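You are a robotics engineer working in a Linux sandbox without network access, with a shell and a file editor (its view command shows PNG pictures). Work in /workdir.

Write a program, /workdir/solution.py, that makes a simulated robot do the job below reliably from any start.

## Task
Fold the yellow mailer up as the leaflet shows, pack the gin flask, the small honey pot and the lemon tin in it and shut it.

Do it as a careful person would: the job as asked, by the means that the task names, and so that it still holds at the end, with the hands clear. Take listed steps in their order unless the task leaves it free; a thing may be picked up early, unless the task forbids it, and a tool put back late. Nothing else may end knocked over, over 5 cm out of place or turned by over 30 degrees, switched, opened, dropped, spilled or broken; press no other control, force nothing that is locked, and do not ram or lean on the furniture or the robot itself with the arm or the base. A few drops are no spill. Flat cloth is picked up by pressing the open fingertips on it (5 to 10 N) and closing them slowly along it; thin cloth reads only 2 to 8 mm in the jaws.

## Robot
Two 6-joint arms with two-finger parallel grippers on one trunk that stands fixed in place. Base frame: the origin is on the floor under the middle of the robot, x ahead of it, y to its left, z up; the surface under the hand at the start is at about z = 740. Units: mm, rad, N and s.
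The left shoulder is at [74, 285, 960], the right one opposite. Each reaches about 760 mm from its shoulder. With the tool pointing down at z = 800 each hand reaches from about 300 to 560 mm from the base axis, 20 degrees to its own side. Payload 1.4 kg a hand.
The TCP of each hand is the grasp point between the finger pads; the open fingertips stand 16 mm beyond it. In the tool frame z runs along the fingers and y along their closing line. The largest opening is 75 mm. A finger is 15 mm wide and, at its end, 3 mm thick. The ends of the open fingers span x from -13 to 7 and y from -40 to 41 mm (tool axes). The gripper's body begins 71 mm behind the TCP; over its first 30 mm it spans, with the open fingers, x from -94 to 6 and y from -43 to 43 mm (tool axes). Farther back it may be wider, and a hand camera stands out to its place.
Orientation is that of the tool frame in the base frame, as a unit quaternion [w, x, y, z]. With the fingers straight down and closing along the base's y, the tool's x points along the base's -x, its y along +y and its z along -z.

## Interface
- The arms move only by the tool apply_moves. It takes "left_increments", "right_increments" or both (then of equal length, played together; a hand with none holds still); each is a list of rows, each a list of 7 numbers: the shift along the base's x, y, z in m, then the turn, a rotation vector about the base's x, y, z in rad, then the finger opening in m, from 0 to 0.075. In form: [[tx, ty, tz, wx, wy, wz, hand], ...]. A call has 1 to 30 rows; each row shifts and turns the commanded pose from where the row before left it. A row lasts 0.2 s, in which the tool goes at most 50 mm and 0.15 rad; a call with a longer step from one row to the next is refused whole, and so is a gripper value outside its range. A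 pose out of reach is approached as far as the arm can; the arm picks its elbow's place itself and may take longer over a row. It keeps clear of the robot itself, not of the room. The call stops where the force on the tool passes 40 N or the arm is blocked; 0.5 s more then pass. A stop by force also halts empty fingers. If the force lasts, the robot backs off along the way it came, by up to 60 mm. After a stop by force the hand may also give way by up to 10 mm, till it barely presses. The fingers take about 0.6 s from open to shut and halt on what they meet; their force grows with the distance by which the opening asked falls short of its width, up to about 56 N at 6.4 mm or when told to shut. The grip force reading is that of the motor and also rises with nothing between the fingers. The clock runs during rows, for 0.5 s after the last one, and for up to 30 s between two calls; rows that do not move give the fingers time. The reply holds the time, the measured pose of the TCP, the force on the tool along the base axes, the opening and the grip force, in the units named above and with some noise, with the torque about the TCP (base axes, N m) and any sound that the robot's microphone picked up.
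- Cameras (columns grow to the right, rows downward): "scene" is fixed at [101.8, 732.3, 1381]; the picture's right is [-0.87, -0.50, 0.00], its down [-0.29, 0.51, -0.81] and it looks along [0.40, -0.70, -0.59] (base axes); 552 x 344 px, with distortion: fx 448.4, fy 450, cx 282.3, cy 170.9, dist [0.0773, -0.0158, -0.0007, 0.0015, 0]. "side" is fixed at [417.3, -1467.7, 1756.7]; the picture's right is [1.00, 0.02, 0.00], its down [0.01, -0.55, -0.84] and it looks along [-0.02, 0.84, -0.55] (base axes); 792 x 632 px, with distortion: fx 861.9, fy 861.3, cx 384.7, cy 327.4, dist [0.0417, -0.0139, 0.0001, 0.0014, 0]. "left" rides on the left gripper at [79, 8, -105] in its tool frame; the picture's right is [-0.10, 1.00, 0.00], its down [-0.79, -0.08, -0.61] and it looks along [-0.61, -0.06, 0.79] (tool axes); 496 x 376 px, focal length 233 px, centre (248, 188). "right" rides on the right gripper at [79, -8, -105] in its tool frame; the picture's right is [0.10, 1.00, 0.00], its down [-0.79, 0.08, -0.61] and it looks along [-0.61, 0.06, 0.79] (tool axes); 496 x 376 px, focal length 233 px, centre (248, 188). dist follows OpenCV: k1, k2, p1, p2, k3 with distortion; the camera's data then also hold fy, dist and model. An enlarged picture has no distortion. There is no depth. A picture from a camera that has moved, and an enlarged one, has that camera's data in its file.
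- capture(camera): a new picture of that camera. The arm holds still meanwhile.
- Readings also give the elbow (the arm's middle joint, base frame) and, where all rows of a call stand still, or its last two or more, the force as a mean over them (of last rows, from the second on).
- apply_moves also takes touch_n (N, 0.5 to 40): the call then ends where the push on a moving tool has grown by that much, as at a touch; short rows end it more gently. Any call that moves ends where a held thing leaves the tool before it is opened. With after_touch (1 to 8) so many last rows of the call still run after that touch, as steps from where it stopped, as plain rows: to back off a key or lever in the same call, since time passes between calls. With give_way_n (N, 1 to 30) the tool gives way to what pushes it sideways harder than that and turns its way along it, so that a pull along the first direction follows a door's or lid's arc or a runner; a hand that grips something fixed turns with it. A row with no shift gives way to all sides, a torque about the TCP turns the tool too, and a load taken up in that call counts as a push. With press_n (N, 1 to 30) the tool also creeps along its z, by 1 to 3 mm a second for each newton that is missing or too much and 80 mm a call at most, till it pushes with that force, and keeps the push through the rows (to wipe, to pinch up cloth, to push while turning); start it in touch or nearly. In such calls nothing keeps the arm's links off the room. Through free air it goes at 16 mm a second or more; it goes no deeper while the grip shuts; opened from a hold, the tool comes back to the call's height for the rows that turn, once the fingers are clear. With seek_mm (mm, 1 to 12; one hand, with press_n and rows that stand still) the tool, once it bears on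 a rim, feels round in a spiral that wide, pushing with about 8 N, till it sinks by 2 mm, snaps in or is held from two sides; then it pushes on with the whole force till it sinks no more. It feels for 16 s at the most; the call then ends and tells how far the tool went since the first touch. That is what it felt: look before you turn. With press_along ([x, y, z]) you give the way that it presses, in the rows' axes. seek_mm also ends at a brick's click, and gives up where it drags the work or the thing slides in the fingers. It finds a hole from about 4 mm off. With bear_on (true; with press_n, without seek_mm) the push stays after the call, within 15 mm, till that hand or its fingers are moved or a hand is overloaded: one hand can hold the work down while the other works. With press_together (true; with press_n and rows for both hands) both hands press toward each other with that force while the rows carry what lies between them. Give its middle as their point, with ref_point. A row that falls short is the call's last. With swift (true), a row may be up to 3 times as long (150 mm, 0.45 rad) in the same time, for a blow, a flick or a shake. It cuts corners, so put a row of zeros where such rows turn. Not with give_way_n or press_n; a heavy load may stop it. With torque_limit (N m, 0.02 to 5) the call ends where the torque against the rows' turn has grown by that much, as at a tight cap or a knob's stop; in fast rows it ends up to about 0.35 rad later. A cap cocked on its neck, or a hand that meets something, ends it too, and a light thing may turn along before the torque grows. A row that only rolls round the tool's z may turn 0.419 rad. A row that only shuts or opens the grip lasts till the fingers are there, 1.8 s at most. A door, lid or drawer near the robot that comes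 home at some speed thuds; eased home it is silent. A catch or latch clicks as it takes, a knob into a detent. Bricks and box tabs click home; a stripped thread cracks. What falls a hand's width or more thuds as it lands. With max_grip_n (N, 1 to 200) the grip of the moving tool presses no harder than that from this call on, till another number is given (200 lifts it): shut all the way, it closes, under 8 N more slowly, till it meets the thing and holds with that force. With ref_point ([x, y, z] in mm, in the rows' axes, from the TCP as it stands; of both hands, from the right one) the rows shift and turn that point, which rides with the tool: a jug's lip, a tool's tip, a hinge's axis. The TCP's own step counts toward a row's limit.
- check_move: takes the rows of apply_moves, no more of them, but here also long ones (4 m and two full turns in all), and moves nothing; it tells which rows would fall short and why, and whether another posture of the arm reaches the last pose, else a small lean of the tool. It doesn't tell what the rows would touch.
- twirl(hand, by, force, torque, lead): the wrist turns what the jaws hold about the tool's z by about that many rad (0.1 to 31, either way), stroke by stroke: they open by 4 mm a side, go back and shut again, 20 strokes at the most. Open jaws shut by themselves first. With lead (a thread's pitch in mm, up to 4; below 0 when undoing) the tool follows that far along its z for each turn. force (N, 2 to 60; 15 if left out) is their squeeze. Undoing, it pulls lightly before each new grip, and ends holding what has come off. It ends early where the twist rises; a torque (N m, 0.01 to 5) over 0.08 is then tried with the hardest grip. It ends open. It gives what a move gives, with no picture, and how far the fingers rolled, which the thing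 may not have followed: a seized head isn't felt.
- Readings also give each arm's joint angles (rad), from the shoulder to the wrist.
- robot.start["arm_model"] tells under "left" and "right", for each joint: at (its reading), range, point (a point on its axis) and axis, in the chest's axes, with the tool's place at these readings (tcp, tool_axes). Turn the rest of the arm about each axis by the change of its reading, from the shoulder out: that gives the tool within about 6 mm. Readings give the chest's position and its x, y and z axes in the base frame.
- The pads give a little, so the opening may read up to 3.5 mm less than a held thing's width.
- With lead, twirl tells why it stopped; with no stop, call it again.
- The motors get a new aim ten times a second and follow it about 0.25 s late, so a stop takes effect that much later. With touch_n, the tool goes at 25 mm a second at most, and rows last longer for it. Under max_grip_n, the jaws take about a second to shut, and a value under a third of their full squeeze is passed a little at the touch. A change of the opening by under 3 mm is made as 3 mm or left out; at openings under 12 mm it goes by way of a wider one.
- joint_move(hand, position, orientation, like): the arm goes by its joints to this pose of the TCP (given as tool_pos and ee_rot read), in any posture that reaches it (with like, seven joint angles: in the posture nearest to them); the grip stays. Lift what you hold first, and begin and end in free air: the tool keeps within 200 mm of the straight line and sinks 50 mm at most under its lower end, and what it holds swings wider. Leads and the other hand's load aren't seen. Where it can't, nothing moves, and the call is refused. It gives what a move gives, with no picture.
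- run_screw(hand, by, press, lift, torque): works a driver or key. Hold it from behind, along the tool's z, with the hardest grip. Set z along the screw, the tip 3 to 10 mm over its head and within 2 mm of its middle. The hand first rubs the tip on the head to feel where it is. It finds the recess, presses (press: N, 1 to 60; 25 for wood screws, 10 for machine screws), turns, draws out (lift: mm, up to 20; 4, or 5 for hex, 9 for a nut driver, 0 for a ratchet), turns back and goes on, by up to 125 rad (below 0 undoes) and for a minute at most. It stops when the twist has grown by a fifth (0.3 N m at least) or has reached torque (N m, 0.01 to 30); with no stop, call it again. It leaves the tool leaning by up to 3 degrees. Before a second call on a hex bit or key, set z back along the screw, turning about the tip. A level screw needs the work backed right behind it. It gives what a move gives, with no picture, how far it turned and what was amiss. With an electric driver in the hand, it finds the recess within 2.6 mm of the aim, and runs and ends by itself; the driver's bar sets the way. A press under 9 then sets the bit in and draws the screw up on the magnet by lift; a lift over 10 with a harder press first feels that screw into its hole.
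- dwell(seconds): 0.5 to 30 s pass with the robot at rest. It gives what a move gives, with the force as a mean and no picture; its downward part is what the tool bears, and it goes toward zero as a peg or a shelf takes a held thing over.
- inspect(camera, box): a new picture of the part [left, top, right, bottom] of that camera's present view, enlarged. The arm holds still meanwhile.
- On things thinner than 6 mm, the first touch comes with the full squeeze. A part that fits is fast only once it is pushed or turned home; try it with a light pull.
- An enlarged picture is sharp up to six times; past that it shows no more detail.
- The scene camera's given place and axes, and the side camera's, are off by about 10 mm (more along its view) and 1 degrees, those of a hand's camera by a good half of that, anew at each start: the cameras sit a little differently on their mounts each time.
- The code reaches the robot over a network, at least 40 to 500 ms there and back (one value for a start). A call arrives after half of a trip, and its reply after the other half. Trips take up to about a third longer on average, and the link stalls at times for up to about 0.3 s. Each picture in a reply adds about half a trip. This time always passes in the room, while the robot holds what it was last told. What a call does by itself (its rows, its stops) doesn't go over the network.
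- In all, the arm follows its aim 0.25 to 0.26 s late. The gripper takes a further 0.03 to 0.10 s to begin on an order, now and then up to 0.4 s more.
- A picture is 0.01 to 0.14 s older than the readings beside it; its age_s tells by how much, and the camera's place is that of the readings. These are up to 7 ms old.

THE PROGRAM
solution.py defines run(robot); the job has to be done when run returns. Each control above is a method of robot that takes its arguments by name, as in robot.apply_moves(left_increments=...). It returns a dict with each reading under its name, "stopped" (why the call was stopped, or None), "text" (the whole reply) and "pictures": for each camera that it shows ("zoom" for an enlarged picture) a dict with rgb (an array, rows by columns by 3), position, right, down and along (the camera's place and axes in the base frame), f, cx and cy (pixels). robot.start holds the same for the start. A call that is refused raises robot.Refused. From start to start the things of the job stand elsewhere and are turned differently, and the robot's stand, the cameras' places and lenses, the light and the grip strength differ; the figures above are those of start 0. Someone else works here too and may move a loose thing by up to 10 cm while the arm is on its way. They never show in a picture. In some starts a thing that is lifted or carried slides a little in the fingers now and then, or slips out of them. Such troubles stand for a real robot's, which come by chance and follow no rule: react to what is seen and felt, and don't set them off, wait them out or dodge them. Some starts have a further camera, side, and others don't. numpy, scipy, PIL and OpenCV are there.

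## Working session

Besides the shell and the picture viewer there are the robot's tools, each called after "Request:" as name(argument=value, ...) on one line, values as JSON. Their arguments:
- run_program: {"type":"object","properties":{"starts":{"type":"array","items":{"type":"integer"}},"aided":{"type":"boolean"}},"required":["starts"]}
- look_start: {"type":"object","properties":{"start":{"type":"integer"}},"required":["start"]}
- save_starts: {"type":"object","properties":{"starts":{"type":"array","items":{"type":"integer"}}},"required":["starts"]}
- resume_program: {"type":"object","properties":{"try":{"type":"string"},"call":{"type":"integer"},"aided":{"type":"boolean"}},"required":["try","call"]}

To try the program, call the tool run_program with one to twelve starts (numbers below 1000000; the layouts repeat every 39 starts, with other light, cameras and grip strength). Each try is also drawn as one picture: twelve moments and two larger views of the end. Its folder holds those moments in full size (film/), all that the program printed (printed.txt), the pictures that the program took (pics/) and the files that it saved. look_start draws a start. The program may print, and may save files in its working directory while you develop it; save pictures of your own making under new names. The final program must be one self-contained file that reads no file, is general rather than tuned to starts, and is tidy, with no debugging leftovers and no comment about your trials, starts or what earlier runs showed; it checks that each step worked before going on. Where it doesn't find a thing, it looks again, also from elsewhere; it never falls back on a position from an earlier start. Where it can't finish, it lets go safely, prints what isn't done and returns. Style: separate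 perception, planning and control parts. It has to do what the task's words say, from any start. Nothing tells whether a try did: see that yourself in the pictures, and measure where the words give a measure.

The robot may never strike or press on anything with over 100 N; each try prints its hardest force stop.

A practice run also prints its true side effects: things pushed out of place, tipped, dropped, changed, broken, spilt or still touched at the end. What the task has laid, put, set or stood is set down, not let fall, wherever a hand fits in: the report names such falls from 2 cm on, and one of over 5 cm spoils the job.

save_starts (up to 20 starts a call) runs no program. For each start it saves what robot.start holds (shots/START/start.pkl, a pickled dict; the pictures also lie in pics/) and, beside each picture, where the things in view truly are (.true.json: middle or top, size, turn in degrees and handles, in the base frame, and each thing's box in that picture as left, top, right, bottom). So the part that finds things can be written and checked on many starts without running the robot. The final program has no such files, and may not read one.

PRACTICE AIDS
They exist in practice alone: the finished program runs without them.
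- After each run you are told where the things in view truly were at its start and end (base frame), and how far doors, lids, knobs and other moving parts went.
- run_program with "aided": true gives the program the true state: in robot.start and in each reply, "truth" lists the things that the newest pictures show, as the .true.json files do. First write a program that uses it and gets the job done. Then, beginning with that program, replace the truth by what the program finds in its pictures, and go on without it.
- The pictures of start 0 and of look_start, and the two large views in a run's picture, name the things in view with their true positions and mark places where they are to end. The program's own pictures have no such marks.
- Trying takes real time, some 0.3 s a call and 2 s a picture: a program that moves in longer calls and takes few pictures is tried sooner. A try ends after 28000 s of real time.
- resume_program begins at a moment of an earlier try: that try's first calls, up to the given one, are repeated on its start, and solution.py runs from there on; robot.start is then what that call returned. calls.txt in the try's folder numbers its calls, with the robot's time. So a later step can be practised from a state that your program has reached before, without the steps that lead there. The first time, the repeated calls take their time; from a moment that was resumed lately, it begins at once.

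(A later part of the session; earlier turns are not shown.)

```bash
cd /workdir && cat src/80_lid.py src/90_job.py
```

```text
# ======================================================================================
# Skills: creasing the wings and the tuck flap, and shutting the lid
# ======================================================================================

def pinch_wing(stance):
    def aim():
        return on_wing(stance.angle('wing'), stance.angle('lid'), max(12, stance.angle('wing')), width=40)

    stance.approach(lambda: aim().back(50), {'wing': 5})
    stance.move(aim(), step=12)
    stance.pinch(0.8, 5.5, 'a wing')
    stance.expect({'wing': max(12, stance.angle('wing'))})


def twist_wings(rig):
    """Crease both wings at once, so that the twists cancel and the tray stays put."""
    stances = Stance(rig, RIGHT), Stance(rig, LEFT)
    for stance in stances:
        pinch_wing(stance)
    together(rig, {stance: [on_wing(fold, stance.angle('lid')) for fold, in between([[stance.angle('wing')], [88], [55]], (6, 3))]
                   for stance in stances}, step=8)
    for stance in stances:
        stance.release(26, 45)
        stance.expect({'wing': 43})


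def fold_wing(rig, side):
    """Squeeze a creased wing against the lid, so far that it springs back to stand just past square."""
    worker, holder = Stance(rig, side), Stance(rig, -side)
    pinch_side(holder)
    holder.move(Goal(force=-5 * Z))

    def aim():
        return round_wing(worker.angle('wing') - 13, worker.angle('lid'), 12)

    worker.approach(lambda: aim().moved(38 * X), {'wing': 5}, 2, exact=False)
    worker.move(aim(), free=True)
    rig.settle(side)
    start, lid = worker.angle('wing'), worker.angle('lid')
    worker.move(*[round_wing(fold, lid, np.interp(fold, (125, 165), (14, CARD / 2)),
                             force=-np.interp(fold, (45, 90, 135, 165), (0, 2.5, 2.5, 1)) * X)
                  for fold in np.linspace(start, 165, 9)], step=8)
    worker.pinch(2.8, 14, 'the folded wing')
    worker.move(*[round_wing(fold, lid, 6, force=NO_FORCE) for fold in (160, 140, 120, 100)],
                round_wing(80, lid, 8).moved(40 * X), step=10)
    worker.expect({'wing': 92})
    holder.release(30, 45)


def twist_tuck(rig, side):
    """Crease the tuck flap, while the other hand steadies the lid by a wing."""
    worker, holder = Stance(rig, side), Stance(rig, -side)
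    pinch_wing(holder)

    def aim():
        return on_tuck(worker.angle('tuck'), worker.angle('lid'), max(22, worker.angle('tuck')), width=50)

    worker.approach(lambda: aim().moved((0, -8, 35)), shift=2)
    worker.move(aim(), step=12)
    worker.pinch(0.8, 5.5, 'the tuck flap')
    keys = (45, -3), (70, -8), (96, -14), (78, -7), (60, 0)
    together(rig, {worker: [on_tuck(*key) for key in keys], holder: [on_wing(holder.angle('wing'), lid) for _, lid in keys]}, step=8)
    worker.release(50, 45)
    worker.expect({'tuck': 44, 'lid': 0})
    holder.release(26, 45)


def pinch_wing_square(stance):
    """Set a wing square: farther out it lands on the side wall, farther in the tuck flap lands on it."""
    def aim():
        return on_wing(92.5, stance.angle('lid'), at=(104, 160), slant=76 - stance.angle('lid'), width=36)

    stance.approach(lambda: aim().back(55), shift=1.2)
    stance.move(aim(), step=12)
    stance.pinch(0.8, 5.5, 'a wing')


def plant_behind(holder):
    """Plant the shut fingers on the counter behind the back wall, so that the tray cannot slide away."""
    def aim(x, y, z, **rest):
        return Goal((x, y, z), leaning(2, 48), 0, at=6 * X, **rest)

    holder.approach(lambda: aim(45, 72, 45))
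    holder.move(aim(20, 66, 12), aim(20, 58, 8), aim(20, 58, -1), Goal(force=-8 * Z), step=8)


def grip_tuck(worker, slant, tilt, midway):
    """Fold the tuck flap past square and hold it so against the lid; midway is done when it stands nearly square.

    Creased any further, it would not spring against the front wall, and it is that which keeps the lid shut.
    Tells how hard the flap pushes back.
    """
    def aim():
        return round_tuck(min(90, worker.angle('tuck')) - 18, worker.angle('lid'), 16, slant, 0)

    def way(fold):
        return unit(about(X, lid) @ vec(0, np.interp(fold, (40, 75, 96), (-0.4, 0, 0.3)), -1))

    def steps(*folds):
        return [(round_tuck(fold, lid, np.interp(fold, (90, 120), (12, 5)), slant, np.interp(fold, (70, 120), (0, tilt))), way(fold))
                for fold in np.linspace(*folds)]

    worker.approach(lambda: aim().back(35), {'tuck': 5, 'lid': 4}, 2, exact=False)
    worker.move(aim(), free=True)
    worker.rig.settle(worker.side)
    start, lid = min(worker.angle('tuck'), 80), worker.angle('lid')
    force = worker.follow(steps(start, 88, int((88 - start) / 13) + 2), most=10, within=3.5)
    worker.expect({'tuck': 80})
    midway()
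    force = 0.75 * worker.follow(steps(96, 114, 3), force, most=10)
    force = worker.follow([(hold_tuck(lid, slant, tilt), way(120))], force, most=10, within=5)
    worker.expect({'tuck': 120})
    return force


def lower_lid(worker, slant, tilt, spring):
    """Swing the lid down in stages, until the held tuck flap is behind the front wall."""
    start, push = worker.angle('lid'), 1.5
    stages = [start] + [lid for lid in (12, 22, 34, 46, 56, 66) if lid > start + 5] + [75]
    for begin, end in zip(stages, stages[1:]):
        goals = [hold_tuck(lid, slant, np.interp(lid, (start, start + 20), (tilt, 26)),
                           force=about(X, lid) @ vec(0, -push, -np.interp(lid - start, (20, 55), (0.85 * spring, 0))))
                 for lid in np.linspace(begin, end, 4)[1:]]
        worker.move(*goals, step=6, hold=1)
        worker.expect({'lid': end})
        if worker.lag()[2] < -16:
            worker.move(*[hold_tuck(lid, slant, 26, force=NO_FORCE) for lid in np.linspace(end, start, 8)[1:]], step=8)
            raise Setback('a wing caught on a side wall')
        push = np.clip(push + 0.5 * worker.shortfall(goals[-1], about(X, end) @ -Y), 0, 5)


def tuck_in(worker, slant):
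    """Keep the lid down with the rear finger while the front one lets the tuck flap go, and press the lid home."""
    for keys in (((76, 42, 35, 3), (77, 52, 44, 3.5), (78, 62, 56, 3.5)), ((82, 70, 60, 4), (86, 78, 60, 4)), ((90, 84, 60, 6), (92, 86, 60, 10))):
        worker.move(*[behind_lid(lid, 184, CARD / 2, slant, tilt, width, force=-weight * Z) for lid, tilt, width, weight in keys], step=5, hold=2)
    worker.move(behind_lid(90, 184, CARD / 2, slant, 86, 60, force=NO_FORCE), behind_lid(90, 184, 50, slant, 86, 60), step=10)
    worker.expect({'lid': 90, 'tuck': 90})


def shut_lid(rig, side, slant, tilt):
    """Set the wings square, take the lid with the tuck flap folded in, and lower it home."""
    worker, holder = Stance(rig, side), Stance(rig, -side)
    pinch_wing_square(worker)
    worker.release(20, 55)
    pinch_wing_square(holder)
    spring = grip_tuck(worker, slant, tilt, partial(holder.release, 20, 55))
    rest(rig, -side)
    lower_lid(worker, slant, tilt, spring)
    tuck_in(worker, slant)


def shut_lid_again(rig, side, slant, tilt):
    """Take a lid that sprang back half way, and lower it home."""
    worker, holder = Stance(rig, side), Stance(rig, -side)
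    plant_behind(holder)
    lower_lid(worker, slant, tilt, 0.5 * grip_tuck(worker, slant, tilt, lambda: None))
    tuck_in(worker, slant)
    holder.move(Goal(force=NO_FORCE), holder.now.back(50).moved(12 * Y))


def press_lid(rig, side):
    """Press home a lid that stands ajar with its tuck flap inside."""
    presser = Stance(rig, side)
    presser.approach(lambda: on_lid(min(90, presser.angle('lid')), 35), {'lid': 5}, 2)
    presser.move(*[on_lid(lid, weight=weight) for lid, weight in ((78, 3), (85, 5), (90, 7), (92, 12))], step=5, hold=3)
    presser.move(on_lid(90), on_lid(90, 50), step=10)
    presser.expect({'lid': 90, 'tuck': 90})

# ======================================================================================
# The job
# ======================================================================================

MOST_STEPS, MOST_SETBACKS, MOST_REPEATS = 70, 10, 14


@dataclass
class Work:
    """A step of the job: the ways to do it, the mailer's best pose for it, and how near to that is near enough."""
    name: str
    ways: list
    pose: tuple
    slack: float = 30.
    makeshifts: object = ()
    things: tuple = ()


def first_ear_ways():
    """Every way to crease an ear, for a blank that lies askew."""
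    braces = list(itertools.product((5, 75), (90, 45, 0, 135, -45, 180, -90, -135), (35, 15)))
    for (y, *brace), pitch, flip, wall, side, end in itertools.product(braces, (0, 15, 30), (1, -1), (-1, 1), NAMES, ENDS):
        yield partial(crease_ear, side=side, end=end, flip=flip, wall=wall, pitch=pitch, brace=(*brace, y * wall))


def folding_work(mailer):
    """The next step toward an open tray with both sides locked, or None."""
    angles, locked, square = mailer.angles, mailer.locked, (410, 0, -90)
    if locked:
        return Work('lock the second side', [partial(lock_second_side, side=-locked[0])], square) if len(locked) == 1 else None
    ears = [partial(crease_ear, side=end, end=end, flip=1, wall=wall, pitch=pitch)
            for pitch in (0, 15) for end in ENDS for wall in (-1, 1)
            if angles[f'{WALLS[wall]} ear{ENDS[end]}'] < 72 and abs(angles[WALLS[wall]]) < 12]
    flaps = [partial(crease_flap, side=end, pitch=pitch) for pitch in (0, 15) for end in ENDS
             if sum(angles[name + ENDS[end]] for name in ('outer', 'top', 'inner')) < 10]
    if len(ears) == 8:
        return Work('crease the first ear', ears, square, makeshifts=first_ear_ways())
    if ears or flaps:
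        return Work('crease the ears and flaps', ears + flaps, square, 60)
    if angles['front'] < 33:
        return Work('crease the front wall', [partial(crease_front_wall, side=side, strokes=strokes)
                                              for strokes in FRONT_STROKES for side in (LEFT, RIGHT)], square)
    begun = [end for end, mark in ENDS.items() if angles['outer' + mark] > 25]
    return Work('lock the first side', [partial(lock_first_side, side=side, strokes=strokes, grip=grip)
                                        for grip in FRONT_GRIPS for strokes in BACK_STROKES for side in begun or NAMES], square)


def packing_work(rig):
    """The next step toward having all things in the tray, or None."""
    world = rig.world
    if 'flask' in world.packed and world.packed['flask'][1] < 15:
        return Work('make room before the flask', [partial(make_room, side=side, pitch=pitch)
                                                   for pitch in (10, 20, 0) for side in NAMES], (395, 0, -45), 300)
    for name in world.unpacked():
        rig.require(name in world.things, f'the {name} was not found')
        side, flask = RIGHT if world.things[name].y < 0 else LEFT, name == 'flask'
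        grips = handy_grips(rig, side, name, PACKING_PITCHES[name], world.mailer.pose)
        fetch = not grips and plan_parking(rig, name, Rehearsal(rig).swept())
        if fetch:
            return Work(f'fetch the {name}', [fetch], world.mailer.pose, things=SIZES)
        grips = grips or handy_grips(rig, side, name, PACKING_PITCHES[name])
        ways = [partial(pack_flask, side=side, grip=grip) if flask else partial(pack_round, side=side, name=name, grip=grip)
                for grip in grips]
        return Work(f'pack the {name}', ways, (395, 0, -90 - side * (45 if flask else 30)), 150, things=[name])
    return None


def shutting_work(mailer):
    """The next step toward a shut lid, or None."""
    angles, square = mailer.angles, (402, 0, -90)
    wings = {end: angles['wing' + mark] for end, mark in ENDS.items()}
    if angles['lid'] > 62:
        return Work('press the lid home', [partial(press_lid, side=side) for side in NAMES], square, 300) if angles['lid'] < 87 else None
    grips = [dict(side=side, slant=slant, tilt=tilt) for tilt in (14, 7) for slant in (35, 42) for side in NAMES]
    if angles['lid'] > 25:
        return Work('shut the lid again', [partial(shut_lid_again, **grip) for grip in grips], square, 120)
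    if min(wings.values()) < 25:
        return Work('crease the wings', [partial(twist_wings)], square)
    if angles['tuck'] < 22:
        return Work('crease the tuck flap', [partial(twist_tuck, side=side) for side in NAMES], square)
    if min(wings.values()) < 72:
        return Work('fold a wing in', [partial(fold_wing, side=end) for end in ENDS if wings[end] < 72], square)
    return Work('shut the lid', [partial(shut_lid, **grip) for grip in grips], square)


def next_work(rig):
    return folding_work(rig.world.mailer) or packing_work(rig) or shutting_work(rig.world.mailer)


def handles(mailer):
    """The ways to take hold of the mailer and slide it, the plainest first."""
    sides = [(side, end) for end in ENDS for side in (end, -end)]
    sides.sort(key=lambda pair: -pair[0] * pair[1] * sin(-mailer.yaw))
    if mailer.locked:
        slide = slide_by_front if mailer.angles['lid'] > 14 else slide_by_side
        return [partial(slide, side=side, end=end, pitch=pitch) for pitch in (46, 35, 20) for side, end in sides if end in mailer.locked]
    ears = [(side, end, wall) for wall in sorted(WALLS, key=lambda wall: mailer.angles[WALLS[wall]] > 12)
            for side, end in sides if mailer.angles[f'{WALLS[wall]} ear{ENDS[end]}'] > 72]
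    return [partial(slide_by_ear, side=side, end=end, flip=flip, wall=wall * flip, pitch=pitch)
            for flip in (1, -1) for pitch in (10, 30, -10) for side, end, wall in ears]


def signature(way):
    return way.func, *(value for value in way.keywords.values() if isinstance(value, (int, str)))


def first_feasible(rig, ways, **setting):
    """The first way that passes its rehearsal; ways that were tried again and again come last."""
    ways = sorted(filter(None, ways), key=lambda way: rig.tries[signature(way)] // 2)
    return next((way for way in ways if Rehearsal(rig, **setting).passes(way)), None)


def plan_slide(rig, target):
    """A slide that takes the mailer to the target, or at least a good part of the way."""
    paths = list(itertools.islice(slides(rig.world, target), 4))
    cuts = [poses[:int(np.ceil(share * len(poses)))] for share in (1, 0.7, 0.45, 0.25) for poses in paths]
    return first_feasible(rig, (partial(handle, poses=poses) for poses in cuts for handle in handles(rig.world.mailer)
                                if pose_gap(rig.world.mailer.pose, poses[-1]) > 6))


def plan_move(rig, work, gain=-np.inf, count=60, caution=2, spacing=1.):
    """A slide to one of the best poses at which the work can be done, if that is better by the gain."""
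    world, wanted, dead_ends = rig.world, vec(*work.pose), 0
    for target in itertools.islice(poses_near(world, wanted, spacing), count * bool(handles(world.mailer))):
        if dead_ends > 2 or pose_gap(world.mailer.pose, wanted) < pose_gap(target, wanted) + gain:
            break
        if first_feasible(rig, work.ways, pose=target, things=work.things, caution=caution):
            slide = plan_slide(rig, target)
            if slide:
                return slide
            dead_ends += 1
    return None


def plan_work(rig, work):
    """The work itself if it can be done where the mailer lies, or else a slide to where it can."""
    here = first_feasible(rig, work.ways, things=work.things)
    if here:
        return plan_move(rig, work, work.slack) or here
    searches = (120, 2, 1), (200, 1, 0.5), (600, 0, 0.5)
    moves = (plan_move(rig, work, -np.inf, *search) for search in searches)
    skill = next(filter(None, moves), None) or first_feasible(rig, work.makeshifts)
    rig.require(skill, f'no way was found to {work.name}', Infeasible)
    return skill


def handy_grips(rig, side, name, pitches, pose=None):
    """The grips with which a hand can take a thing where it is; given the mailer's pose, with room to spare."""
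    return [grip for grip in grips_of(name, side, pitches)
            if Rehearsal(rig, pose, SIZES).passes(partial(pick, side=side, name=name, yaw=grip[0], pitch=grip[1]))]


def plan_parking(rig, name, swept):
    """A way to set a thing down clear of the swept spheres, where it is easy to take again."""
    world, thing = rig.world, rig.world.things[name]
    for side in sorted(NAMES, key=lambda side: side * thing.y):
        grips = handy_grips(rig, side, name, (10, 0, 25, 40, 50))
        for spot in itertools.islice(parking_places(world, thing, swept, vec(410, 0)), 40 * bool(grips)):
            for grip, heading in itertools.product(grips[:3], side * vec(15, 50, -20)):
                flask = name == 'flask'
                target = Thing(name, *spot[:2], heading - grip[0] * flask)
                way = partial(park, side=side, name=name, grip=grip, target=target, yaw=grip[0] if flask else heading)
                handy = grasp_of(target, way.keywords['yaw'], 5).after(rig.hands[side].goal)
                if ARMS[side].solve(handy.place, handy.turn)[1] > 0.15 and Rehearsal(rig, things=SIZES).passes(way):
                    return way
    return None


def plan(rig, work):
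    """The next skill to run: first of all, whatever stands in the way of the work is set aside."""
    skill = plan_work(rig, work)
    subjects = work.things if skill in work.ways else ()
    rehearsal = Rehearsal(rig, things=subjects)
    rehearsal.passes(skill)
    swept = rehearsal.swept()
    blocking = [name for name, thing in rig.world.things.items() if name not in subjects and room_for(thing, swept) < 8]
    return next(filter(None, (plan_parking(rig, name, swept) for name in blocking)), skill)


def let_go(rig):
    """Put back what is held; open both hands where they are, without pushing, and draw them back."""
    for side, hand in rig.hands.items():
        with contextlib.suppress(Setback):
            hand.rebase(hand.goal.width)
            rig.move({side: Goal()})
            if hand.load and hand.holds():
                put_back(rig, side)
            elif hand.load:
                rig.world.slipped[hand.load.thing.name] = rig.world.mailer.local(hand.tip(hand.load.foot))[:2]
    for side, hand in rig.hands.items():
        with contextlib.suppress(Setback):
            hand.load = None
            rig.move({side: Goal(width=min(OPEN, hand.width + 14))}, hold=3, max_grip_n=200)
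            if hand.goal.place[2] < TABLE + 240:
                rig.move({side: hand.goal.back(50)}, step=12)


def left_undone(world):
    """In words, what is still to do."""
    mailer = world.mailer
    parts = ['folding the mailer up'] * (not mailer or len(mailer.locked) < 2)
    parts += [f'packing the {name}' for name in world.unpacked()]
    return parts + ['shutting the lid'] * bool(parts or shutting_work(mailer))


def run(robot):
    rig, setbacks, surveyed, repeats = Rig(robot), 0, False, collections.Counter()
    for _ in range(MOST_STEPS):
        doing, skill = 'look round', None
        try:
            (take_stock if surveyed else survey)(rig)
            surveyed, work = True, next_work(rig)
            if work is None or setbacks >= MOST_SETBACKS:
                break
            doing = work.name
            repeats[doing] += 1
            if repeats[doing] > MOST_REPEATS:
                break
            skill = plan(rig, work)
            rig.tries[signature(skill)] += skill in work.ways
            skill(rig)
            rig.caution = 0
        except Setback as setback:
            print(f'Setback while trying to {doing}: {setback}.')
            setbacks += 1
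            rig.caution += isinstance(setback, Infeasible)
            if skill and skill not in work.ways:
                rig.tries[signature(skill)] += 1
            let_go(rig)
            if setbacks > MOST_SETBACKS:
                break
    undone = left_undone(rig.world)
    print('Not done: ' + ', '.join(undone) + '.' if undone else 'The mailer is folded, packed and shut.')
```

```bash
cd /workdir && sed -n 186,220p runs/145_start191/log.txt | cut -c1-260; grep -n -A3 "PRINT Setb" runs/145_start{181,171,162,160}/log.txt | grep -v "^--" | cut -c14-230
```

```text
  683 v143 look pinch_side r q0.70/263 d[3.2 1.5 1.1] tip[-1.  -0.2 -0.1] err[-3.2 -0.9  1.6] wR=92/101 wL=47/40
  689 v144 look fold_wing l q0.89/320 d[-0.1 -0.7 -0.8] tip[-0.2  0.8  0.1] err[-4.4 -0.6 -0.2] wR=92/101 wL=51/40
 703 v146 STOCK q0.95 [408. -23. -87.] err[-6.4 -1.7  0.4] wR=92/101 wL=92/101 | lid=-11 tuck=33 wR=101 wL=101 flask[-13.  22.  12.]y1 pot[-34. -26.  18.] tin[ 49. -26.  10.]
703 DO slide_by_side s=1 e=1 p=46 p=[392.   0. -85.] 16.3s
  707 v147 look pinch_side r q0.72/262 d[2.6 0.5 1.3] tip[-0.6  0.  -0.4] err[-3.9 -1.2  1.7] lid=-17/-11 wR=92/101
  713 v148 look drag r q0.59/164 d[ 5.8 -1.  -0.4] tip[0. 0. 0.] err[-3.7 -3.5  1.2] lid=-17/-11 wR=92/101
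 720 v150 STOCK q0.96 [393.  -3. -87.] err[-6.8 -2.2  0.1] wR=92/101 wL=92/101 | lid=-11 tuck=33 wR=101 wL=101 flask[-12.  21.  12.]y0 pot[-34. -26.  18.] tin[ 48. -27.  10.]
720 DO shut_lid s=-1 s=42 t=7 0.4s
  723 v151 look pinch_wing l q0.73/165 d[-0.4  0.2 -0.8] tip[ 1.   0.3 -0.8] err[-7.1 -2.1 -0.7] wR=92/101 wL=92/101
  732 v152 look pinch_wing r q0.64/184 d[ 3.1 -2.   1.6] tip[0. 0. 0.] err[-4.1 -4.1  0.9] wR=92/101
PRINT Setback while trying to shut the lid: the left hand has no room.
   at ['shut_lid:2497', 'grip_tuck:2454', 'approach:1806', 'travel:1802'] front=90 back=90 lid=-11 tuck=33 feR=90 beR=90 oR=90 tR=82 iR=97 wR=92 feL=90 beL=90 oL=90 tL=80 iL=99 wL=92
 747 v154 STOCK q0.96 [393.  -3. -86.] err[-6.8 -2.1  0.2]  | lid=-11 tuck=33 wR=92 wL=92 flask[-12.  22.  12.]y0 pot[-34. -26.  18.] tin[ 48. -27.  10.]
747 DO slide_by_side s=1 e=1 p=46 p=[392.   0. -85.] 15.8s
  751 v155 look pinch_side r q0.68/257 d[ 3.1 -0.2  0.7] tip[0. 0. 0.] err[-3.7 -2.3  0.8] 
  756 v156 look drag r q0.66/136 d[4.7 1.  0.6] tip[0. 0. 0.] err[-4.9 -1.5  2. ] 
 763 v158 STOCK q0.97 [393.  -3. -86.] err[-6.8 -1.7  0.4]  | lid=-11 tuck=33 wR=92 wL=92 flask[-12.  22.  12.]y1 pot[-34. -25.  18.] tin[ 49. -26.  10.]
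763 DO shut_lid s=-1 s=42 t=7 0.4s
  766 v159 look pinch_wing l q0.65/161 d[ 0.1 -2.3 -0.4] tip[0. 0. 0.] err[-6.7 -4.   0.1] 
  776 v160 look pinch_wing r q0.51/190 d[ 2.9 -0.5  1.3] tip[0. 0. 0.] err[-3.9 -5.5  1.4] 
PRINT Setback while trying to shut the lid: the left hand has no room.
   at ['shut_lid:2497', 'grip_tuck:2454', 'approach:1806', 'travel:1802'] front=90 back=90 lid=-11 tuck=33 feR=90 beR=90 oR=90 tR=82 iR=97 wR=91 feL=90 beL=90 oL=90 tL=80 iL=99 wL=92
 791 v162 STOCK q0.96 [394.  -3. -86.] err[-6.5 -2.2  0.4]  | lid=-11 tuck=33 wR=91 wL=92 flask[-12.  22.  12.]y-0 pot[-34. -26.  18.] tin[ 49. -26.  10.]
791 DO slide_by_side s=1 e=1 p=46 p=[392.   0. -85.] 15.9s
  795 v163 look pinch_side r q0.68/257 d[3.6 0.1 0.7] tip[0. 0. 0.] err[-2.9 -2.   1.3] 
  800 v164 look drag r q0.66/140 d[6.4 1.2 0.6] tip[0. 0. 0.] err[-4.2 -2.2  2. ] 
 807 v166 STOCK q0.96 [394.  -4. -86.] err[-6.8 -1.8  0.4]  | lid=-11 tuck=33 wR=91 wL=92 flask[-11.  22.  12.]y-0 pot[-35. -26.  18.] tin[ 49. -26.  10.]
807 DO shut_lid s=-1 s=42 t=7 0.3s
  810 v167 look pinch_wing l q0.61/162 d[-0.1 -2.4 -0.8] tip[0. 0. 0.] err[-6.9 -4.3 -0.3] 
  818 v168 look pinch_wing r q0.54/193 d[ 3.  -0.9  1.8] tip[0. 0. 0.] err[-4.  -6.1  1.2] 
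PRINT Setback while trying to shut the lid: the left hand cannot reach.
   at ['shut_lid:2497', 'grip_tuck:2454', 'approach:1806', 'travel:1802'] front=90 back=90 lid=-11 tuck=33 feR=90 beR=90 oR=90 tR=83 iR=96 wR=92 feL=90 beL=90 oL=90 tL=80 iL=99 wL=91
 832 v170 STOCK q0.96 [395.  -4. -86.] err[-6.9 -2.1  0.5]  | lid=-11 tuck=33 wR=92 wL=91 flask[-11.  21.  12.]y1 pot[-35. -26.  18.] tin[ 49. -26.  10.]
END calls 832 cpu 107 clock None
t181/log.txt:193:PRINT Setback while trying to shut the lid: the right hand has no room.
t181/log.txt-194-   at ['shut_lid:2497', 'grip_tuck:2454', 'approach:1806', 'travel:1802'] front=90 back=90 lid=-10 tuck=33 feR=90 beR=90 oR=90 tR=82 iR=98 wR=91 feL=90 beL=90 oL=90 tL=80 iL=99 wL=92
t181/log.txt-195- 691 v138 STOCK q0.95 [ 402.  -57. -100.] err[ 0.3 -1.2  0.2]  | lid=-10 tuck=33 wR=91 wL=93 flask[21. 22. 12.]y-178 pot[ 41. -27.  18.] tin[-41. -25.  10.]
t181/log.txt-196-691 DO shut_lid s=1 s=42 t=7 0.5s
t171/log.txt:7:PRINT Setback while trying to crease the ears and flaps: the fingers missed the tin.
t171/log.txt-8-   at ['park:1997', 'pick:1978', 'require:1663'] beR=96
t171/log.txt-9- 81 v26 STOCK q0.98 [ 333.   60. -116.] err[ 0.7 -0.5 -0.2]  | beR=96 
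t171/log.txt-10-81 DO park s=1 n=tin g=[15. 10.] t=[ 380. -400.] y=15.0 0.4s
t171/log.txt:184:PRINT Setback while trying to shut the lid: stopped in row 1 (right hand): the force on the tool passed its limit at 40 N.
t171/log.txt-185-   at ['shut_lid:2500', 'tuck_in:2487', 'move:1799', 'move:1513'] front=89 back=91 lid=92 tuck=88 feR=90 beR=90 oR=90 tR=81 iR=98 wR=92 feL=90 beL=90 oL=90 tL=82 iL=97 wL=92
t171/log.txt-186- 689 v135 STOCK q0.99 [406.   7. -91.] err[ 0.6 -1.4  0.1]  | lid=92 tuck=88 wR=92 wL=92 flask[16. 22. 12.]y180 pot[ 38. -25.  18.] tin[-42. -24.  10.]
t171/log.txt-187-689 DO press_lid s=1 0.0s
t162/log.txt:51:PRINT Setback while trying to lock the first side: the left hand has no room.
t162/log.txt-52-   at ['lock_first_side:2249', 'stand_walls:2159', 'approach:1806', 'travel:1802'] front=45 back=60 feR=90 beR=89 tR=15 feL=90 beL=90 tL=22
t162/log.txt-53- 264 v69 STOCK q0.48 [ 416.  -23. -100.] err[-9.  19.4  0.3] beR=105/89 beL=36/90 tL=40/22 | front=45 back=29 feR=90 beR=89 tR=15 feL=90 beL=90 tL=22 
t162/log.txt-54-264 DO slide_by_ear s=1 e=1 f=1 w=-1 p=10 p=[390. -25. -90.] 0.1s
t162/log.txt:56:PRINT Setback while trying to crease the ears and flaps: the mailer is not as expected.
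t162/log.txt-57-   at ['slide_by_ear:2099', 'pinch_ear:2075', 'approach:1807', 'look:1796'] front=45 back=28 feR=90 beR=89 tR=15 feL=90 beL=90 tL=22
t162/log.txt-58- 277 v72 STOCK q0.58 [391. -25. -99.] err[-2.1 -6.2  0.3] tR=36/15 tL=39/22 | front=45 back=28 feR=90 beR=89 tR=15 feL=90 beL=90 tL=22 
t162/log.txt-59-277 DO lock_first_side s=-1 s=[(44, 26), (48, 60), (52, 90)] g=[55 42] 0.5s
t160/log.txt:23:PRINT Setback while trying to crease the ears and flaps: a move would meet the limit of reach of its left hand.
t160/log.txt-24-   at ['crease_ear:2053', 'move:1799', 'move:1512', 'check:1526'] feR=91 beR=97 feL=96 beL=172
t160/log.txt-25- 156 v42 STOCK q0.98 [411. -24. -91.] err[ 0.8  0.2 -0.2]  | feR=91 beR=96 feL=96 beL=104 
t160/log.txt-26-156 DO crease_flap s=1 p=0 0.0s
```

```bash
cd /workdir && cat src/60_control.py
```

```text
# ======================================================================================
# Control
# ======================================================================================

class Hand:
    """The state of one arm's control. Its soft joints are led by their friction and the wanted push."""
    STIFFNESS = vec(80, 80, 80, 12, 10, 10) * 1000
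    FRICTION = vec(5, 11, 9, 7.5, 7, 5.5) / 1000

    def __init__(self, side, reading):
        self.arm, self.name = ARMS[side], NAMES[side]
        self.calibration = Calibration(self.arm)
        self.lag, self.bias, self.load = self.FRICTION.copy(), np.zeros(6), None
        self.read(reading)
        self.reset(self.width)

    def read(self, reading):
        self.joints = np.array(reading[self.name + '_joint angles'])[Arm.JOINTS]
        self.width = reading[self.name + '_width']
        self.push = np.array(reading[self.name + '_contact_force'])

    def true_joints(self):
        return self.joints + self.calibration.offsets(self.joints) - Calibration.PLAY * self.slack

    def reset(self, width):
        """Take up the arm where it is, as the robot does after a stop."""
        self.command, self.slack, self.bias = self.joints.copy(), np.zeros(6), np.zeros(6)
        self.doubt = 0.6
        self.rebase(width)

    def rebase(self, width):
        self.q = self.true_joints()
        self.goal = Goal(*self.arm.pose(self.q), width, NO_FORCE)

    def tip(self, at=NO_FORCE):
        place, turn = self.pose()
        return place + turn @ at

    def pose(self):
        return self.arm.pose(self.true_joints())

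    def holds(self):
        """Whether the load is still between the fingers."""
        return self.width > self.load.thing.size[1] - 8

    def opening(self, width):
        """How far the fingers stand apart when told this width."""
        return np.maximum(width, self.load.thing.size[1] if self.load else 0)

    def spheres(self, q, width):
        return self.arm.spheres(q, self.opening(width))

    def give(self, direction, at):
        """How many mm the hand gives way per newton along a direction."""
        levers = self.arm.levers(self.q, self.goal.place + self.goal.turn @ at)
        return ((levers @ direction) ** 2 / self.STIFFNESS).sum()

    def commands(self, path, forces):
        """Joint commands that make the arm follow these true joint angles and push with these forces."""
        slack, slacks = self.slack, []
        for step in np.diff(np.vstack([self.q, path]), axis=0):
            slack = np.clip(slack + step / 0.002, -1, 1)
            slacks.append(slack)
        torque = (self.arm.levers(path) @ forces[..., None])[..., 0]
        readings = path - self.calibration.offsets(path - self.calibration.offsets(path))
        commands = readings + (self.lag + Calibration.PLAY) * slacks + self.bias + torque / self.STIFFNESS
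        return np.clip(commands, Arm.LOW + 0.015, Arm.HIGH - 0.015), slack

    def adapt(self):
        """Learn friction and sag from where a free move ended, and after a stop what the robot took for its command."""
        error = np.clip(self.command - self.joints - self.lag * self.slack - self.bias, -0.06, 0.06)
        self.command, self.doubt = self.command - self.doubt * error, self.doubt / (1 + self.doubt)
        error = np.clip(error, -0.012, 0.012)
        self.lag = np.clip(self.lag + 0.07 * error * self.slack, 0.3 * self.FRICTION, 2.2 * self.FRICTION)
        self.bias = self.bias + 0.07 * error


class Rig:
    """Moves the two hands along checked paths and takes pictures with their cameras."""
    ROOM, GAP, SPARE = -0.01, -2, 0

    def __init__(self, robot):
        self.robot, self.world, self.heard, self.hiccups = robot, World(), '', 0
        self.hands, self.tries = {side: Hand(side, robot.start) for side in NAMES}, collections.Counter()
        self.caution = 0

    def hull(self, side):
        hand = self.hands[side]
        return hand.spheres(hand.q, hand.goal.width)

    def move(self, goals, step=25, hold=0, free=False, **options):
        """Lead the hands through their waypoints, side by side; free says that nothing is touched."""
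        goals = {side: way if isinstance(way, list) else [way] for side, way in goals.items()}
        last = {side: self.hands[side].goal for side in goals}
        rows = {side: [] for side in goals}
        for k in range(max(map(len, goals.values()))):
            ahead = {side: way[min(k, len(way) - 1)].after(last[side]) for side, way in goals.items()}
            twist = {side: vector_of(ahead[side].turn @ last[side].turn.T) for side in goals}
            count = max(max(norm(ahead[side].place - last[side].place) / step, norm(twist[side]) / 0.11,
                            norm(ahead[side].force - last[side].force) / 5, 1) for side in goals)
            share = np.linspace(0, 1, int(np.ceil(count)) + 1)[1:]
            for side, (a, b) in ((side, (last[side], ahead[side])) for side in goals):
                rows[side].append((a.place + share[:, None] * (b.place - a.place),
                                   spin(unit(twist[side]), share * norm(twist[side])) @ a.turn,
                                   np.full(len(share), b.width), a.force + share[:, None] * (b.force - a.force)))
            last = ahead
        plans = {}
        for side, parts in rows.items():
            places, turns, widths, forces = (np.concatenate(part) for part in zip(*parts))
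            path, room = ARMS[side].solve(places, turns)
            if room.min() < self.ROOM and room[room.argmin():].min() < room[0] - 1e-3 or room[-1] < self.ROOM:
                raise Infeasible(f'the {NAMES[side]} hand cannot reach')
            plans[side] = path, widths, forces
        self.check(plans)
        self.play(plans, last, hold, free, options)

    def check(self, plans):
        hulls = {side: self.hands[side].spheres(*plans[side][:2]) if side in plans else self.hull(side) for side in NAMES}
        gaps = {'the other arm': arm_gap(hulls[RIGHT], hulls[LEFT]) - 4}
        for side, (path, _, forces) in plans.items():
            commands = self.hands[side].commands(path, forces)[0]
            gaps[f'the robot with its {NAMES[side]} hand'] = body_gap(ARMS[side], commands) - self.SPARE
            gaps[f'the limit of reach of its {NAMES[side]} hand'] = 100 * (commands[:, 2] - Arm.BEND - 0.22) - self.SPARE / 2
            gaps[f'the counter with its {NAMES[side]} hand'] = counter_gap(hulls[side]) - self.SPARE
            gaps[f'a fixture with its {NAMES[side]} hand'] = clearance(hulls[side], RADII, self.world.fixtures) - 6 - self.SPARE
        for what, gap in gaps.items():
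            if gap.min() < min(self.GAP, gap[0] - 1) or gap[-1] < min(self.GAP, gap[0]):
                raise Infeasible('a move would meet ' + what)

    def router(self, side, width):
        hand = self.hands[side]
        return Router(hand.arm, hand.calibration.offsets(hand.q), hand.opening(width), self.world.solids(), self.hull(-side), hand.load)

    def travel(self, side, goal):
        """Bring a hand to a pose through free air, round whatever is in the way."""
        hand = self.hands[side]
        goal = replace(goal, force=NO_FORCE).after(hand.goal)
        end, room = hand.arm.solve(goal.place, goal.turn)
        router = self.router(side, goal.width)
        self.require(room > self.ROOM, f'the {hand.name} hand cannot reach', Infeasible)
        apart = clearance(hand.spheres(end, goal.width), RADII, self.world.fixtures) - 4
        self.require(router.gaps(end) > self.GAP - 4 and min(apart, body_gap(hand.arm, end - router.offsets)) > self.SPARE,
                     f'the {hand.name} hand has no room', Infeasible)
        stops = self.route(router, hand.q, end)
        if stops is None:
            raise Infeasible(f'the {hand.name} hand finds no free way')
        path = np.vstack([router.line(a, b)[1:] for a, b in zip([hand.q] + stops, stops)])
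        self.play({side: (path, np.full(len(path), goal.width), np.zeros((len(path), 3)))}, {side: goal}, 0, True, {})

    def route(self, router, start, end):
        return router.route(start, end)

    def play(self, plans, goals, hold, free, options):
        """Turn joint paths into rows and send them."""
        commands, slacks, rows = {}, {}, []
        for side, (path, widths, forces) in plans.items():
            hand = self.hands[side]
            commands[side], slacks[side] = hand.commands(path, forces)
            places, turns = hand.arm.pose(np.vstack([hand.command, commands[side]]))
            shifts = np.diff(places - TIP * turns[..., 2], axis=0) / 1000
            twists = vector_of(turns[1:] @ np.swapaxes(turns[:-1], 1, 2))
            rows.append(np.column_stack([shifts, twists, np.clip(widths, 0, OPEN) / 1000]))
        rows = np.stack(rows, 1)
        parts = np.maximum(norm(rows[..., :3]) / 0.049, norm(rows[..., 3:6]) / 0.148).max(1).astype(int) + 1
        rows[..., :6] /= parts[:, None, None]
        rows = np.concatenate([np.repeat(rows, parts, 0)] + [rows[-1:] * np.eye(7)[6]] * hold)
        for first in range(0, len(rows), 30):
            stop = self.send({side: rows[first:first + 30, k].tolist() for k, side in enumerate(plans)}, options)
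            if stop:
                return self.play(*self.remainder(stop, plans, goals, free), hold, False, options)
        self.hiccups = 0
        for side, hand in ((side, self.hands[side]) for side in plans):
            hand.command, hand.slack, hand.q, hand.goal = commands[side][-1], slacks[side], plans[side][0][-1], goals[side]
            if free:
                hand.adapt()

    def send(self, rows, options):
        """Send rows; tells what stopped them, if anything did."""
        try:
            reply = self.robot.apply_moves(**{NAMES[side] + '_increments': part for side, part in rows.items()}, **options)
        except self.robot.Refused as refusal:
            raise Setback(f'a move was refused ({refusal})') from refusal
        for hand in self.hands.values():
            hand.read(reply)
            if f'{hand.name} hand out of reach' in reply['text']:
                hand.doubt = 0.9
        self.heard += ' '.join(line for line in reply['text'].split('\n') if line.startswith('heard'))
        return reply['stopped']

    def remainder(self, stop, plans, goals, free):
        """What is left of a move that was stopped.

        It goes on where card only snapped out of the jaws, and more gently where a wanted push came out too hard.
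        """
        snapped = 'held thing' in stop and not any(hand.load for hand in self.hands.values())
        pressed = 'force' in stop and not free and any(norm(goals.get(side, hand.goal).force) > 4 for side, hand in self.hands.items())
        count, share = max(len(path) for path, _, _ in plans.values()), 0.7 if pressed else 1
        plans, goals = dict(plans), dict(goals)
        for side, hand in self.hands.items():
            q, goal = hand.q, goals.get(side, hand.goal)
            hand.reset(goal.width)
            if side not in plans:
                q, goal = (hand.q, replace(hand.goal, force=goal.force)) if pressed else (q, goal)
                plans[side] = [np.array([part] * count) for part in (q, goal.width, goal.force)]
            goals[side] = replace(goal, force=share * goal.force)
        self.hiccups += 1
        if self.hiccups > 3 - pressed or not (snapped or pressed):
            raise Setback(stop.split(' (the readings')[0])
        done = sum(norm(plans[side][0] - hand.q) for side, hand in self.hands.items()).argmin()
        return {side: (path[done:], widths[done:], share * forces[done:]) for side, (path, widths, forces) in plans.items()}, goals

    def settle(self, side, tolerance=1.8):
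        """Repeat the last free waypoint until the hand stands on it."""
        hand = self.hands[side]
        for _ in range(3):
            error = norm(hand.tip() - hand.goal.place)
            if error < tolerance:
                return
            if error > 25:
                raise Setback(f'the {hand.name} hand is held up')
            hand.q, hand.doubt = hand.true_joints(), max(hand.doubt, 0.4 * (error > 4))
            self.move({side: Goal()}, free=True)

    def view(self, side, picture=None):
        """What a hand's camera sees now."""
        hand, other = self.hands[side], self.hands[-side]
        picture = picture or self.robot.capture(camera=hand.name)['pictures'][hand.name]
        q = other.true_joints()
        joints = other.arm.chain(q)[2]
        limbs = np.vstack([np.linspace(joints[k], joints[k + 1], 7) for k in (1, 2)])
        spheres = [np.c_[other.arm.spheres(q, other.width), RADII], np.insert(limbs, 3, 45, 1)]
        if hand.load:
            spheres.append(hand.load.spheres(*hand.pose()))
        return View(picture, hand.calibration, hand.slack, hand.width, np.vstack(spheres))

    def look(self, side, unsure, shift=3., free=False):
        """Bring what is known of the mailer up to date; unsure gives the creases that may be far off.

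        A free hand that sees the mailer well refines its calibration too.
        """
        mailer, hand, view = self.world.mailer, self.hands[side], self.view(side)
        doubt = {**doubts(mailer, shift), **unsure}
        fit = Fit(mailer, doubt, [view])
        self.require(fit.found > min(0.35 * fit.expected, 20 + 0.16 * fit.expected) or fit.expected < 25, 'the mailer is not as expected')
        if free and fit.quality > 0.7 and fit.found > 40:
            before = hand.true_joints()
            fit = Fit(mailer, doubt, [view], learn=True)
            fit.teach()
            hand.q = hand.q + hand.true_joints() - before
            hand.goal = Goal(*hand.arm.pose(hand.q)).after(hand.goal)
        self.world.mailer = fit.mailer

    def pose(self, side):
        """Where a hand truly is."""
        return self.hands[side].pose()

    def expect(self, mailer):
        self.world.mailer = mailer

    def confirm(self, condition):
        return condition

    def require(self, condition, complaint, kind=Setback):
        if not (condition if kind is Infeasible else self.confirm(condition)):
            raise kind(complaint)

    def spot(self, side, name):
        """Look closely at a thing that a hand is about to take; tells how far it is from where it was."""
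        world, view = self.world, self.view(side)
        thing, colours = world.things.pop(name), Colours(view, world)
        found = polish(thing, [colours])
        if norm(found.foot - thing.foot) > 8 or colours.match(found)[0] < 0.5:
            found = find_things(world.unpacked(), [view], world).get(name)
        self.require(found and norm(found.foot - thing.foot) < 140, f'the {name} is not where it was')
        world.things[name] = found
        return norm(found.foot - thing.foot)

    def keep_clear(self, side, goals, blocks, fingers=True):
        """Make sure that at these waypoints the arm touches none of the blocks, with its fingers or apart from them."""
        hand = self.hands[side]
        goals = [goal.after(hand.goal) for goal in goals]
        q, _ = hand.arm.solve(np.array([goal.place for goal in goals]), np.array([goal.turn for goal in goals]))
        parts = fingers | ~FINGER
        gaps = clearance(hand.spheres(q, [goal.width for goal in goals])[:, parts], RADII[parts], blocks)
        self.require(gaps.min() > self.GAP + self.SPARE / 3, 'the hand has no room', Infeasible)


class Rehearsal(Rig):
    """Goes through a skill without moving, to learn whether it can be done and what room it takes.

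    Margins are wider for a pose that the mailer has yet to be slid to.
    """
    MARGINS = (0.035, 3), (0.05, 6), (0.07, 10)

    def __init__(self, rig, pose=None, things=(), caution=2):
        world = rig.world
        self.world = replace(world, mailer=world.mailer.at(*(world.mailer.pose if pose is None else pose)), packed=dict(world.packed),
                             things={name: thing for name, thing in world.things.items() if name in things})
        self.hands, self.heard, self.trace = {side: copy.copy(hand) for side, hand in rig.hands.items()}, '', []
        self.ROOM, self.SPARE = self.MARGINS[rig.caution % 3 if pose is None else caution]
        self.expect(self.world.mailer)
        for side, hand in self.hands.items() if pose is not None else ():
            hand.goal = resting(side)
            hand.q = hand.arm.solve(hand.goal.place, hand.goal.turn)[0]

    def passes(self, skill):
        try:
            skill(self)
        except Infeasible:
            return False
        return True

    def swept(self):
        """Spheres round all that came low over the counter: x, y, z, radius."""
        parts = [np.insert(part.rim(), 3, 8, 1) if isinstance(part, Mailer) else part for part in self.trace]
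        spheres = np.vstack(parts)
        return spheres[spheres[:, 2] - spheres[:, 3] < TABLE + 60]

    def route(self, router, start, end):
        return [end]

    def travel(self, side, goal):
        count = len(self.trace)
        super().travel(side, goal)
        self.trace[count] = self.trace[count][-len(RADII):]

    def play(self, plans, goals, hold, free, options):
        for side, (path, widths, _) in plans.items():
            hand = self.hands[side]
            hand.q, hand.goal = path[-1], goals[side]
            centres = hand.spheres(path, widths).reshape(-1, 3)
            self.trace.append(np.column_stack([centres, np.tile(RADII, len(path))]))

    def expect(self, mailer):
        self.world.mailer = mailer
        self.trace.append(mailer)

    def pose(self, side):
        return self.hands[side].goal.place, self.hands[side].goal.turn

    def settle(self, side, tolerance=None):
        pass

    def look(self, side, unsure, shift=None, free=None):
        pass

    def spot(self, side, name):
        return 0

    def confirm(self, condition):
        return True


class Stance:
    """One hand at one end of the mailer.

    Skills are written in the mailer's frame, for its right end. A stance mirrors them to the
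    left end, and with flip from front to back.
    """

    def __init__(self, rig, side, end=None, flip=1):
        self.rig, self.side, self.end, self.flip, self.hand = rig, side, end or side, flip, rig.hands[side]
        self.handed = vec(1, self.end * flip, 1)

    @property
    def frame(self):
        return self.rig.world.mailer.turn * [self.end, self.flip, 1]

    @property
    def now(self):
        """The hand's last waypoint."""
        goal, frame = self.hand.goal, self.frame
        return Goal((goal.place - self.rig.world.mailer.centre) @ frame, frame.T @ goal.turn * self.handed, goal.width)

    def lag(self):
        """The way from the hand to its last waypoint."""
        return (self.hand.goal.place - self.rig.pose(self.side)[0]) @ self.frame

    def outward(self, goal):
        """A waypoint of this stance in the base frame."""
        frame, centre = self.frame, self.rig.world.mailer.centre
        maps = dict(place=lambda v: centre + frame @ v, turn=lambda v: frame @ v * self.handed,
                    force=lambda v: frame @ v, at=lambda v: v * self.handed)
        return replace(goal, **{key: f(getattr(goal, key)) for key, f in maps.items() if getattr(goal, key) is not None})

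    def crease(self, name):
        if self.flip < 0:
            name = name.replace('front', 'back') if 'front' in name else name.replace('back', 'front')
        return name if name in PANELS else name + ENDS[self.end]

    def angle(self, name):
        return self.rig.world.mailer.angles[self.crease(name)]

    def expect(self, angles):
        self.rig.expect(self.rig.world.mailer.bent({self.crease(name): angle for name, angle in angles.items()}))

    def look(self, unsure=(), shift=3., free=False):
        self.rig.look(self.side, {self.crease(name): doubt for name, doubt in dict(unsure).items()}, shift, free)

    def move(self, *goals, **options):
        self.rig.move({self.side: [self.outward(goal) for goal in goals]}, **options)

    def travel(self, goal):
        self.rig.travel(self.side, self.outward(goal))

    def approach(self, aim, unsure=(), shift=3., exact=True):
        """Travel to the waypoint that aim() gives and look; if exact, stand where it then is."""
        self.travel(aim())
        self.look(unsure, shift, free=True)
        if exact:
            self.move(aim(), free=True)
            self.rig.settle(self.side)

    def pinch(self, low, high, what):
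        """Shut the fingers and make sure by their opening that they hold something."""
        self.move(Goal(width=0), hold=3, max_grip_n=200)
        self.rig.require(low < self.hand.width < high, f'the fingers missed {what}')

    def release(self, width, distance):
        self.move(Goal(width=width, force=NO_FORCE), hold=2)
        self.move(self.now.back(distance))

    def keep_clear(self, goals, panels, fingers=True):
        blocks = [block for block in self.rig.world.mailer.blocks() if block.name.startswith(panels)]
        self.rig.keep_clear(self.side, [self.outward(goal) for goal in goals], blocks, fingers)

    def follow(self, steps, force=0., most=16., within=np.inf):
        """Push through waypoints, each with its direction, as hard as it takes to keep up with them.

        The last one is repeated a few times while the hand is not within so many mm of it.
        """
        for count, (goal, direction) in enumerate(steps + steps[-1:] * 3, 1):
            self.move(replace(goal, force=force * direction), step=6)
            force = np.clip(force + 0.8 * self.shortfall(goal, direction), 0, most)
            if count >= len(steps) and self.lag() @ direction < within:
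                break
        return force

    def shortfall(self, goal, direction):
        """How much more push along a direction it would have taken to get to this waypoint."""
        at = NO_FORCE if goal.at is None else goal.at * self.handed
        lag = (self.outward(goal).place - self.hand.tip(at)) @ self.frame @ direction
        return lag / self.hand.give(self.frame @ direction, at)


def together(rig, moves, **options):
    """Move both hands at once; moves gives the waypoints for each stance."""
    rig.move({stance.side: [stance.outward(goal) for goal in goals] for stance, goals in moves.items()}, **options)
```

```bash
cd /workdir && cat dev/st.py; cat dev/sim.py | head -80; ls runs/145_start191 | head -50
```

```text
exec(open('/workdir/dev/sim.py').read().split("if __name__")[0])
def saved(run,n=None):
    fs=sorted(glob.glob(f'/workdir/runs/{run}/s*.pkl'),key=lambda f:int(f.split('/s')[-1][:-4]))
    d=pickle.load(open(fs[0] if n is None else fs[-1] if n<0 else f'/workdir/runs/{run}/s{n}.pkl','rb')); rig=Rig(Fake(0))
    rig.world=World(Mailer(*d['mailer']),{t['name']:Thing(**t) for t in d['things']},[Block(**b) for b in d['fixtures']],d['counter'],d['done'])
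    for s,(a,g,c) in d['hands'].items(): h=rig.hands[s]; vars(h).update(a); h.goal=Goal(**g); h.calibration.value,h.calibration.information=c
    return Dry(rig)
def why(r,sk,pose=None,things=(),caution=0):
    try: sk(Rehearsal(r,pose,things,caution)); return 'ok'
    except Infeasible as e: return str(e)[-24:]+' '+'<'.join(f.name[:10] for f in traceback.extract_tb(e.__traceback__)[1:4])
def finish(r,name,verbose=False):
    out=[]; t0=time.time()
    for i in range(60):
        try:
            for s in NAMES: step_back(r,s)
            w=next_work(r)
            if not w: break
            sk=plan(r,w); out.append(describe(sk)); sk(r)
        except Setback as e: out.append('FAIL '+w.name+': '+str(e)+' '+'<'.join(f.name[:10] for f in traceback.extract_tb(e.__traceback__)[1:4])); break
    print(name,'cpu %.0f'%(time.time()-t0),'n',len(out),'sl',sum('slide' in o for o in out),'pk',sum('park' in o for o in out),r.world.mailer.pose.round(),out[-1] if out and ('FAIL' in out[-1] or 's=1 s=35 t=14' not in out[-1]) else '',flush=True)
    if verbose: print('\n'.join('   '+o for o in out))
if __name__=='__main__' and len(sys.argv)>2:
    for run in sys.argv[2:]:
        run,*n=run.split(':'); finish(saved(run,*map(int,n)),run,sys.argv[1]=='v')
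# offline planning check: the whole job on perfect rehearsal rigs
exec(open('/workdir/dev/lib.py').read())
import traceback
class Dry(Rehearsal):
    def __init__(s,rig): s.world,s.hands,s.heard,s.trace=rig.world,rig.hands,'',[]; s.rows=0; s.tries=rig.tries; s.caution=0
    route=Rig.route
    def travel(s,*a): Rig.travel(s,*a)
    def play(s,plans,*a): Rehearsal.play(s,plans,*a); s.rows+=len(list(plans.values())[0][0])+a[1]+3
def describe(k): return k.func.__name__+' '+' '.join(f'{a[0]}={np.round(b[-1]) if a=="poses" else np.round([b.x,b.y]) if a=="target" else b}' for a,b in k.keywords.items())
def layout(k):
    W=pickle.load(open('/workdir/dev/worlds.pkl','rb'))[k]; T=truths(k); m=T['yellow mailer']
    w=World(Mailer(*m['centre'][:2],m['yaw']),{n:Thing(n,*T[t]['centre'][:2],T[t]['yaw']+90) for n,t in TN.items()},counter=W[0])
    w.fixtures=wall_blocks(w.counter[1])+[leaflet_block(*W[1])]; return w
def dry(k,verbose=True):
    r=Rig(Fake(k)); r.world=layout(k); r=Dry(r); out=[]; t0=time.time()
    for s in NAMES: r.hands[s].goal=resting(s); r.hands[s].q=ARMS[s].solve(resting(s).place,resting(s).turn)[0]
    for i in range(60):
        for s in NAMES: step_back(r,s)
        w=next_work(r)
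        if not w: break
        t=time.time()
        try: sk=plan(r,w); out.append(describe(sk)+' %.1fs'%(time.time()-t)); sk(r)
        except Setback as e: out.append('FAIL '+w.name+' '+str(e)+str([(f.name,f.lineno) for f in traceback.extract_tb(e.__traceback__)][1:])); break
    print(k,'rows',r.rows,'cpu %.0f'%(time.time()-t0),'n',len(out),'slides',sum('slide' in o for o in out),'parks',sum('park' in o for o in out),r.world.mailer.pose,out[-1] if 'FAIL' in out[-1] else '')
    if verbose: print('\n'.join('   '+o for o in out))
    return r
if __name__=='__main__':
    for k in map(int,sys.argv[2:]): dry(k,sys.argv[1]=='v')
calls.txt
data.pkl
film
film.png
log.txt
pics
printed.txt
s105.pkl
s123.pkl
s140.pkl
s155.pkl
s171.pkl
s188.pkl
s205.pkl
s221.pkl
s256.pkl
s272.pkl
s287.pkl
s386.pkl
s403.pkl
s42.pkl
s453.pkl
s469.pkl
s494.pkl
s506.pkl
s526.pkl
s542.pkl
s56.pkl
s571.pkl
s598.pkl
s615.pkl
s634.pkl
s656.pkl
s680.pkl
s703.pkl
s720.pkl
s73.pkl
s747.pkl
s763.pkl
s791.pkl
s807.pkl
s832.pkl
s88.pkl
solution.py
```

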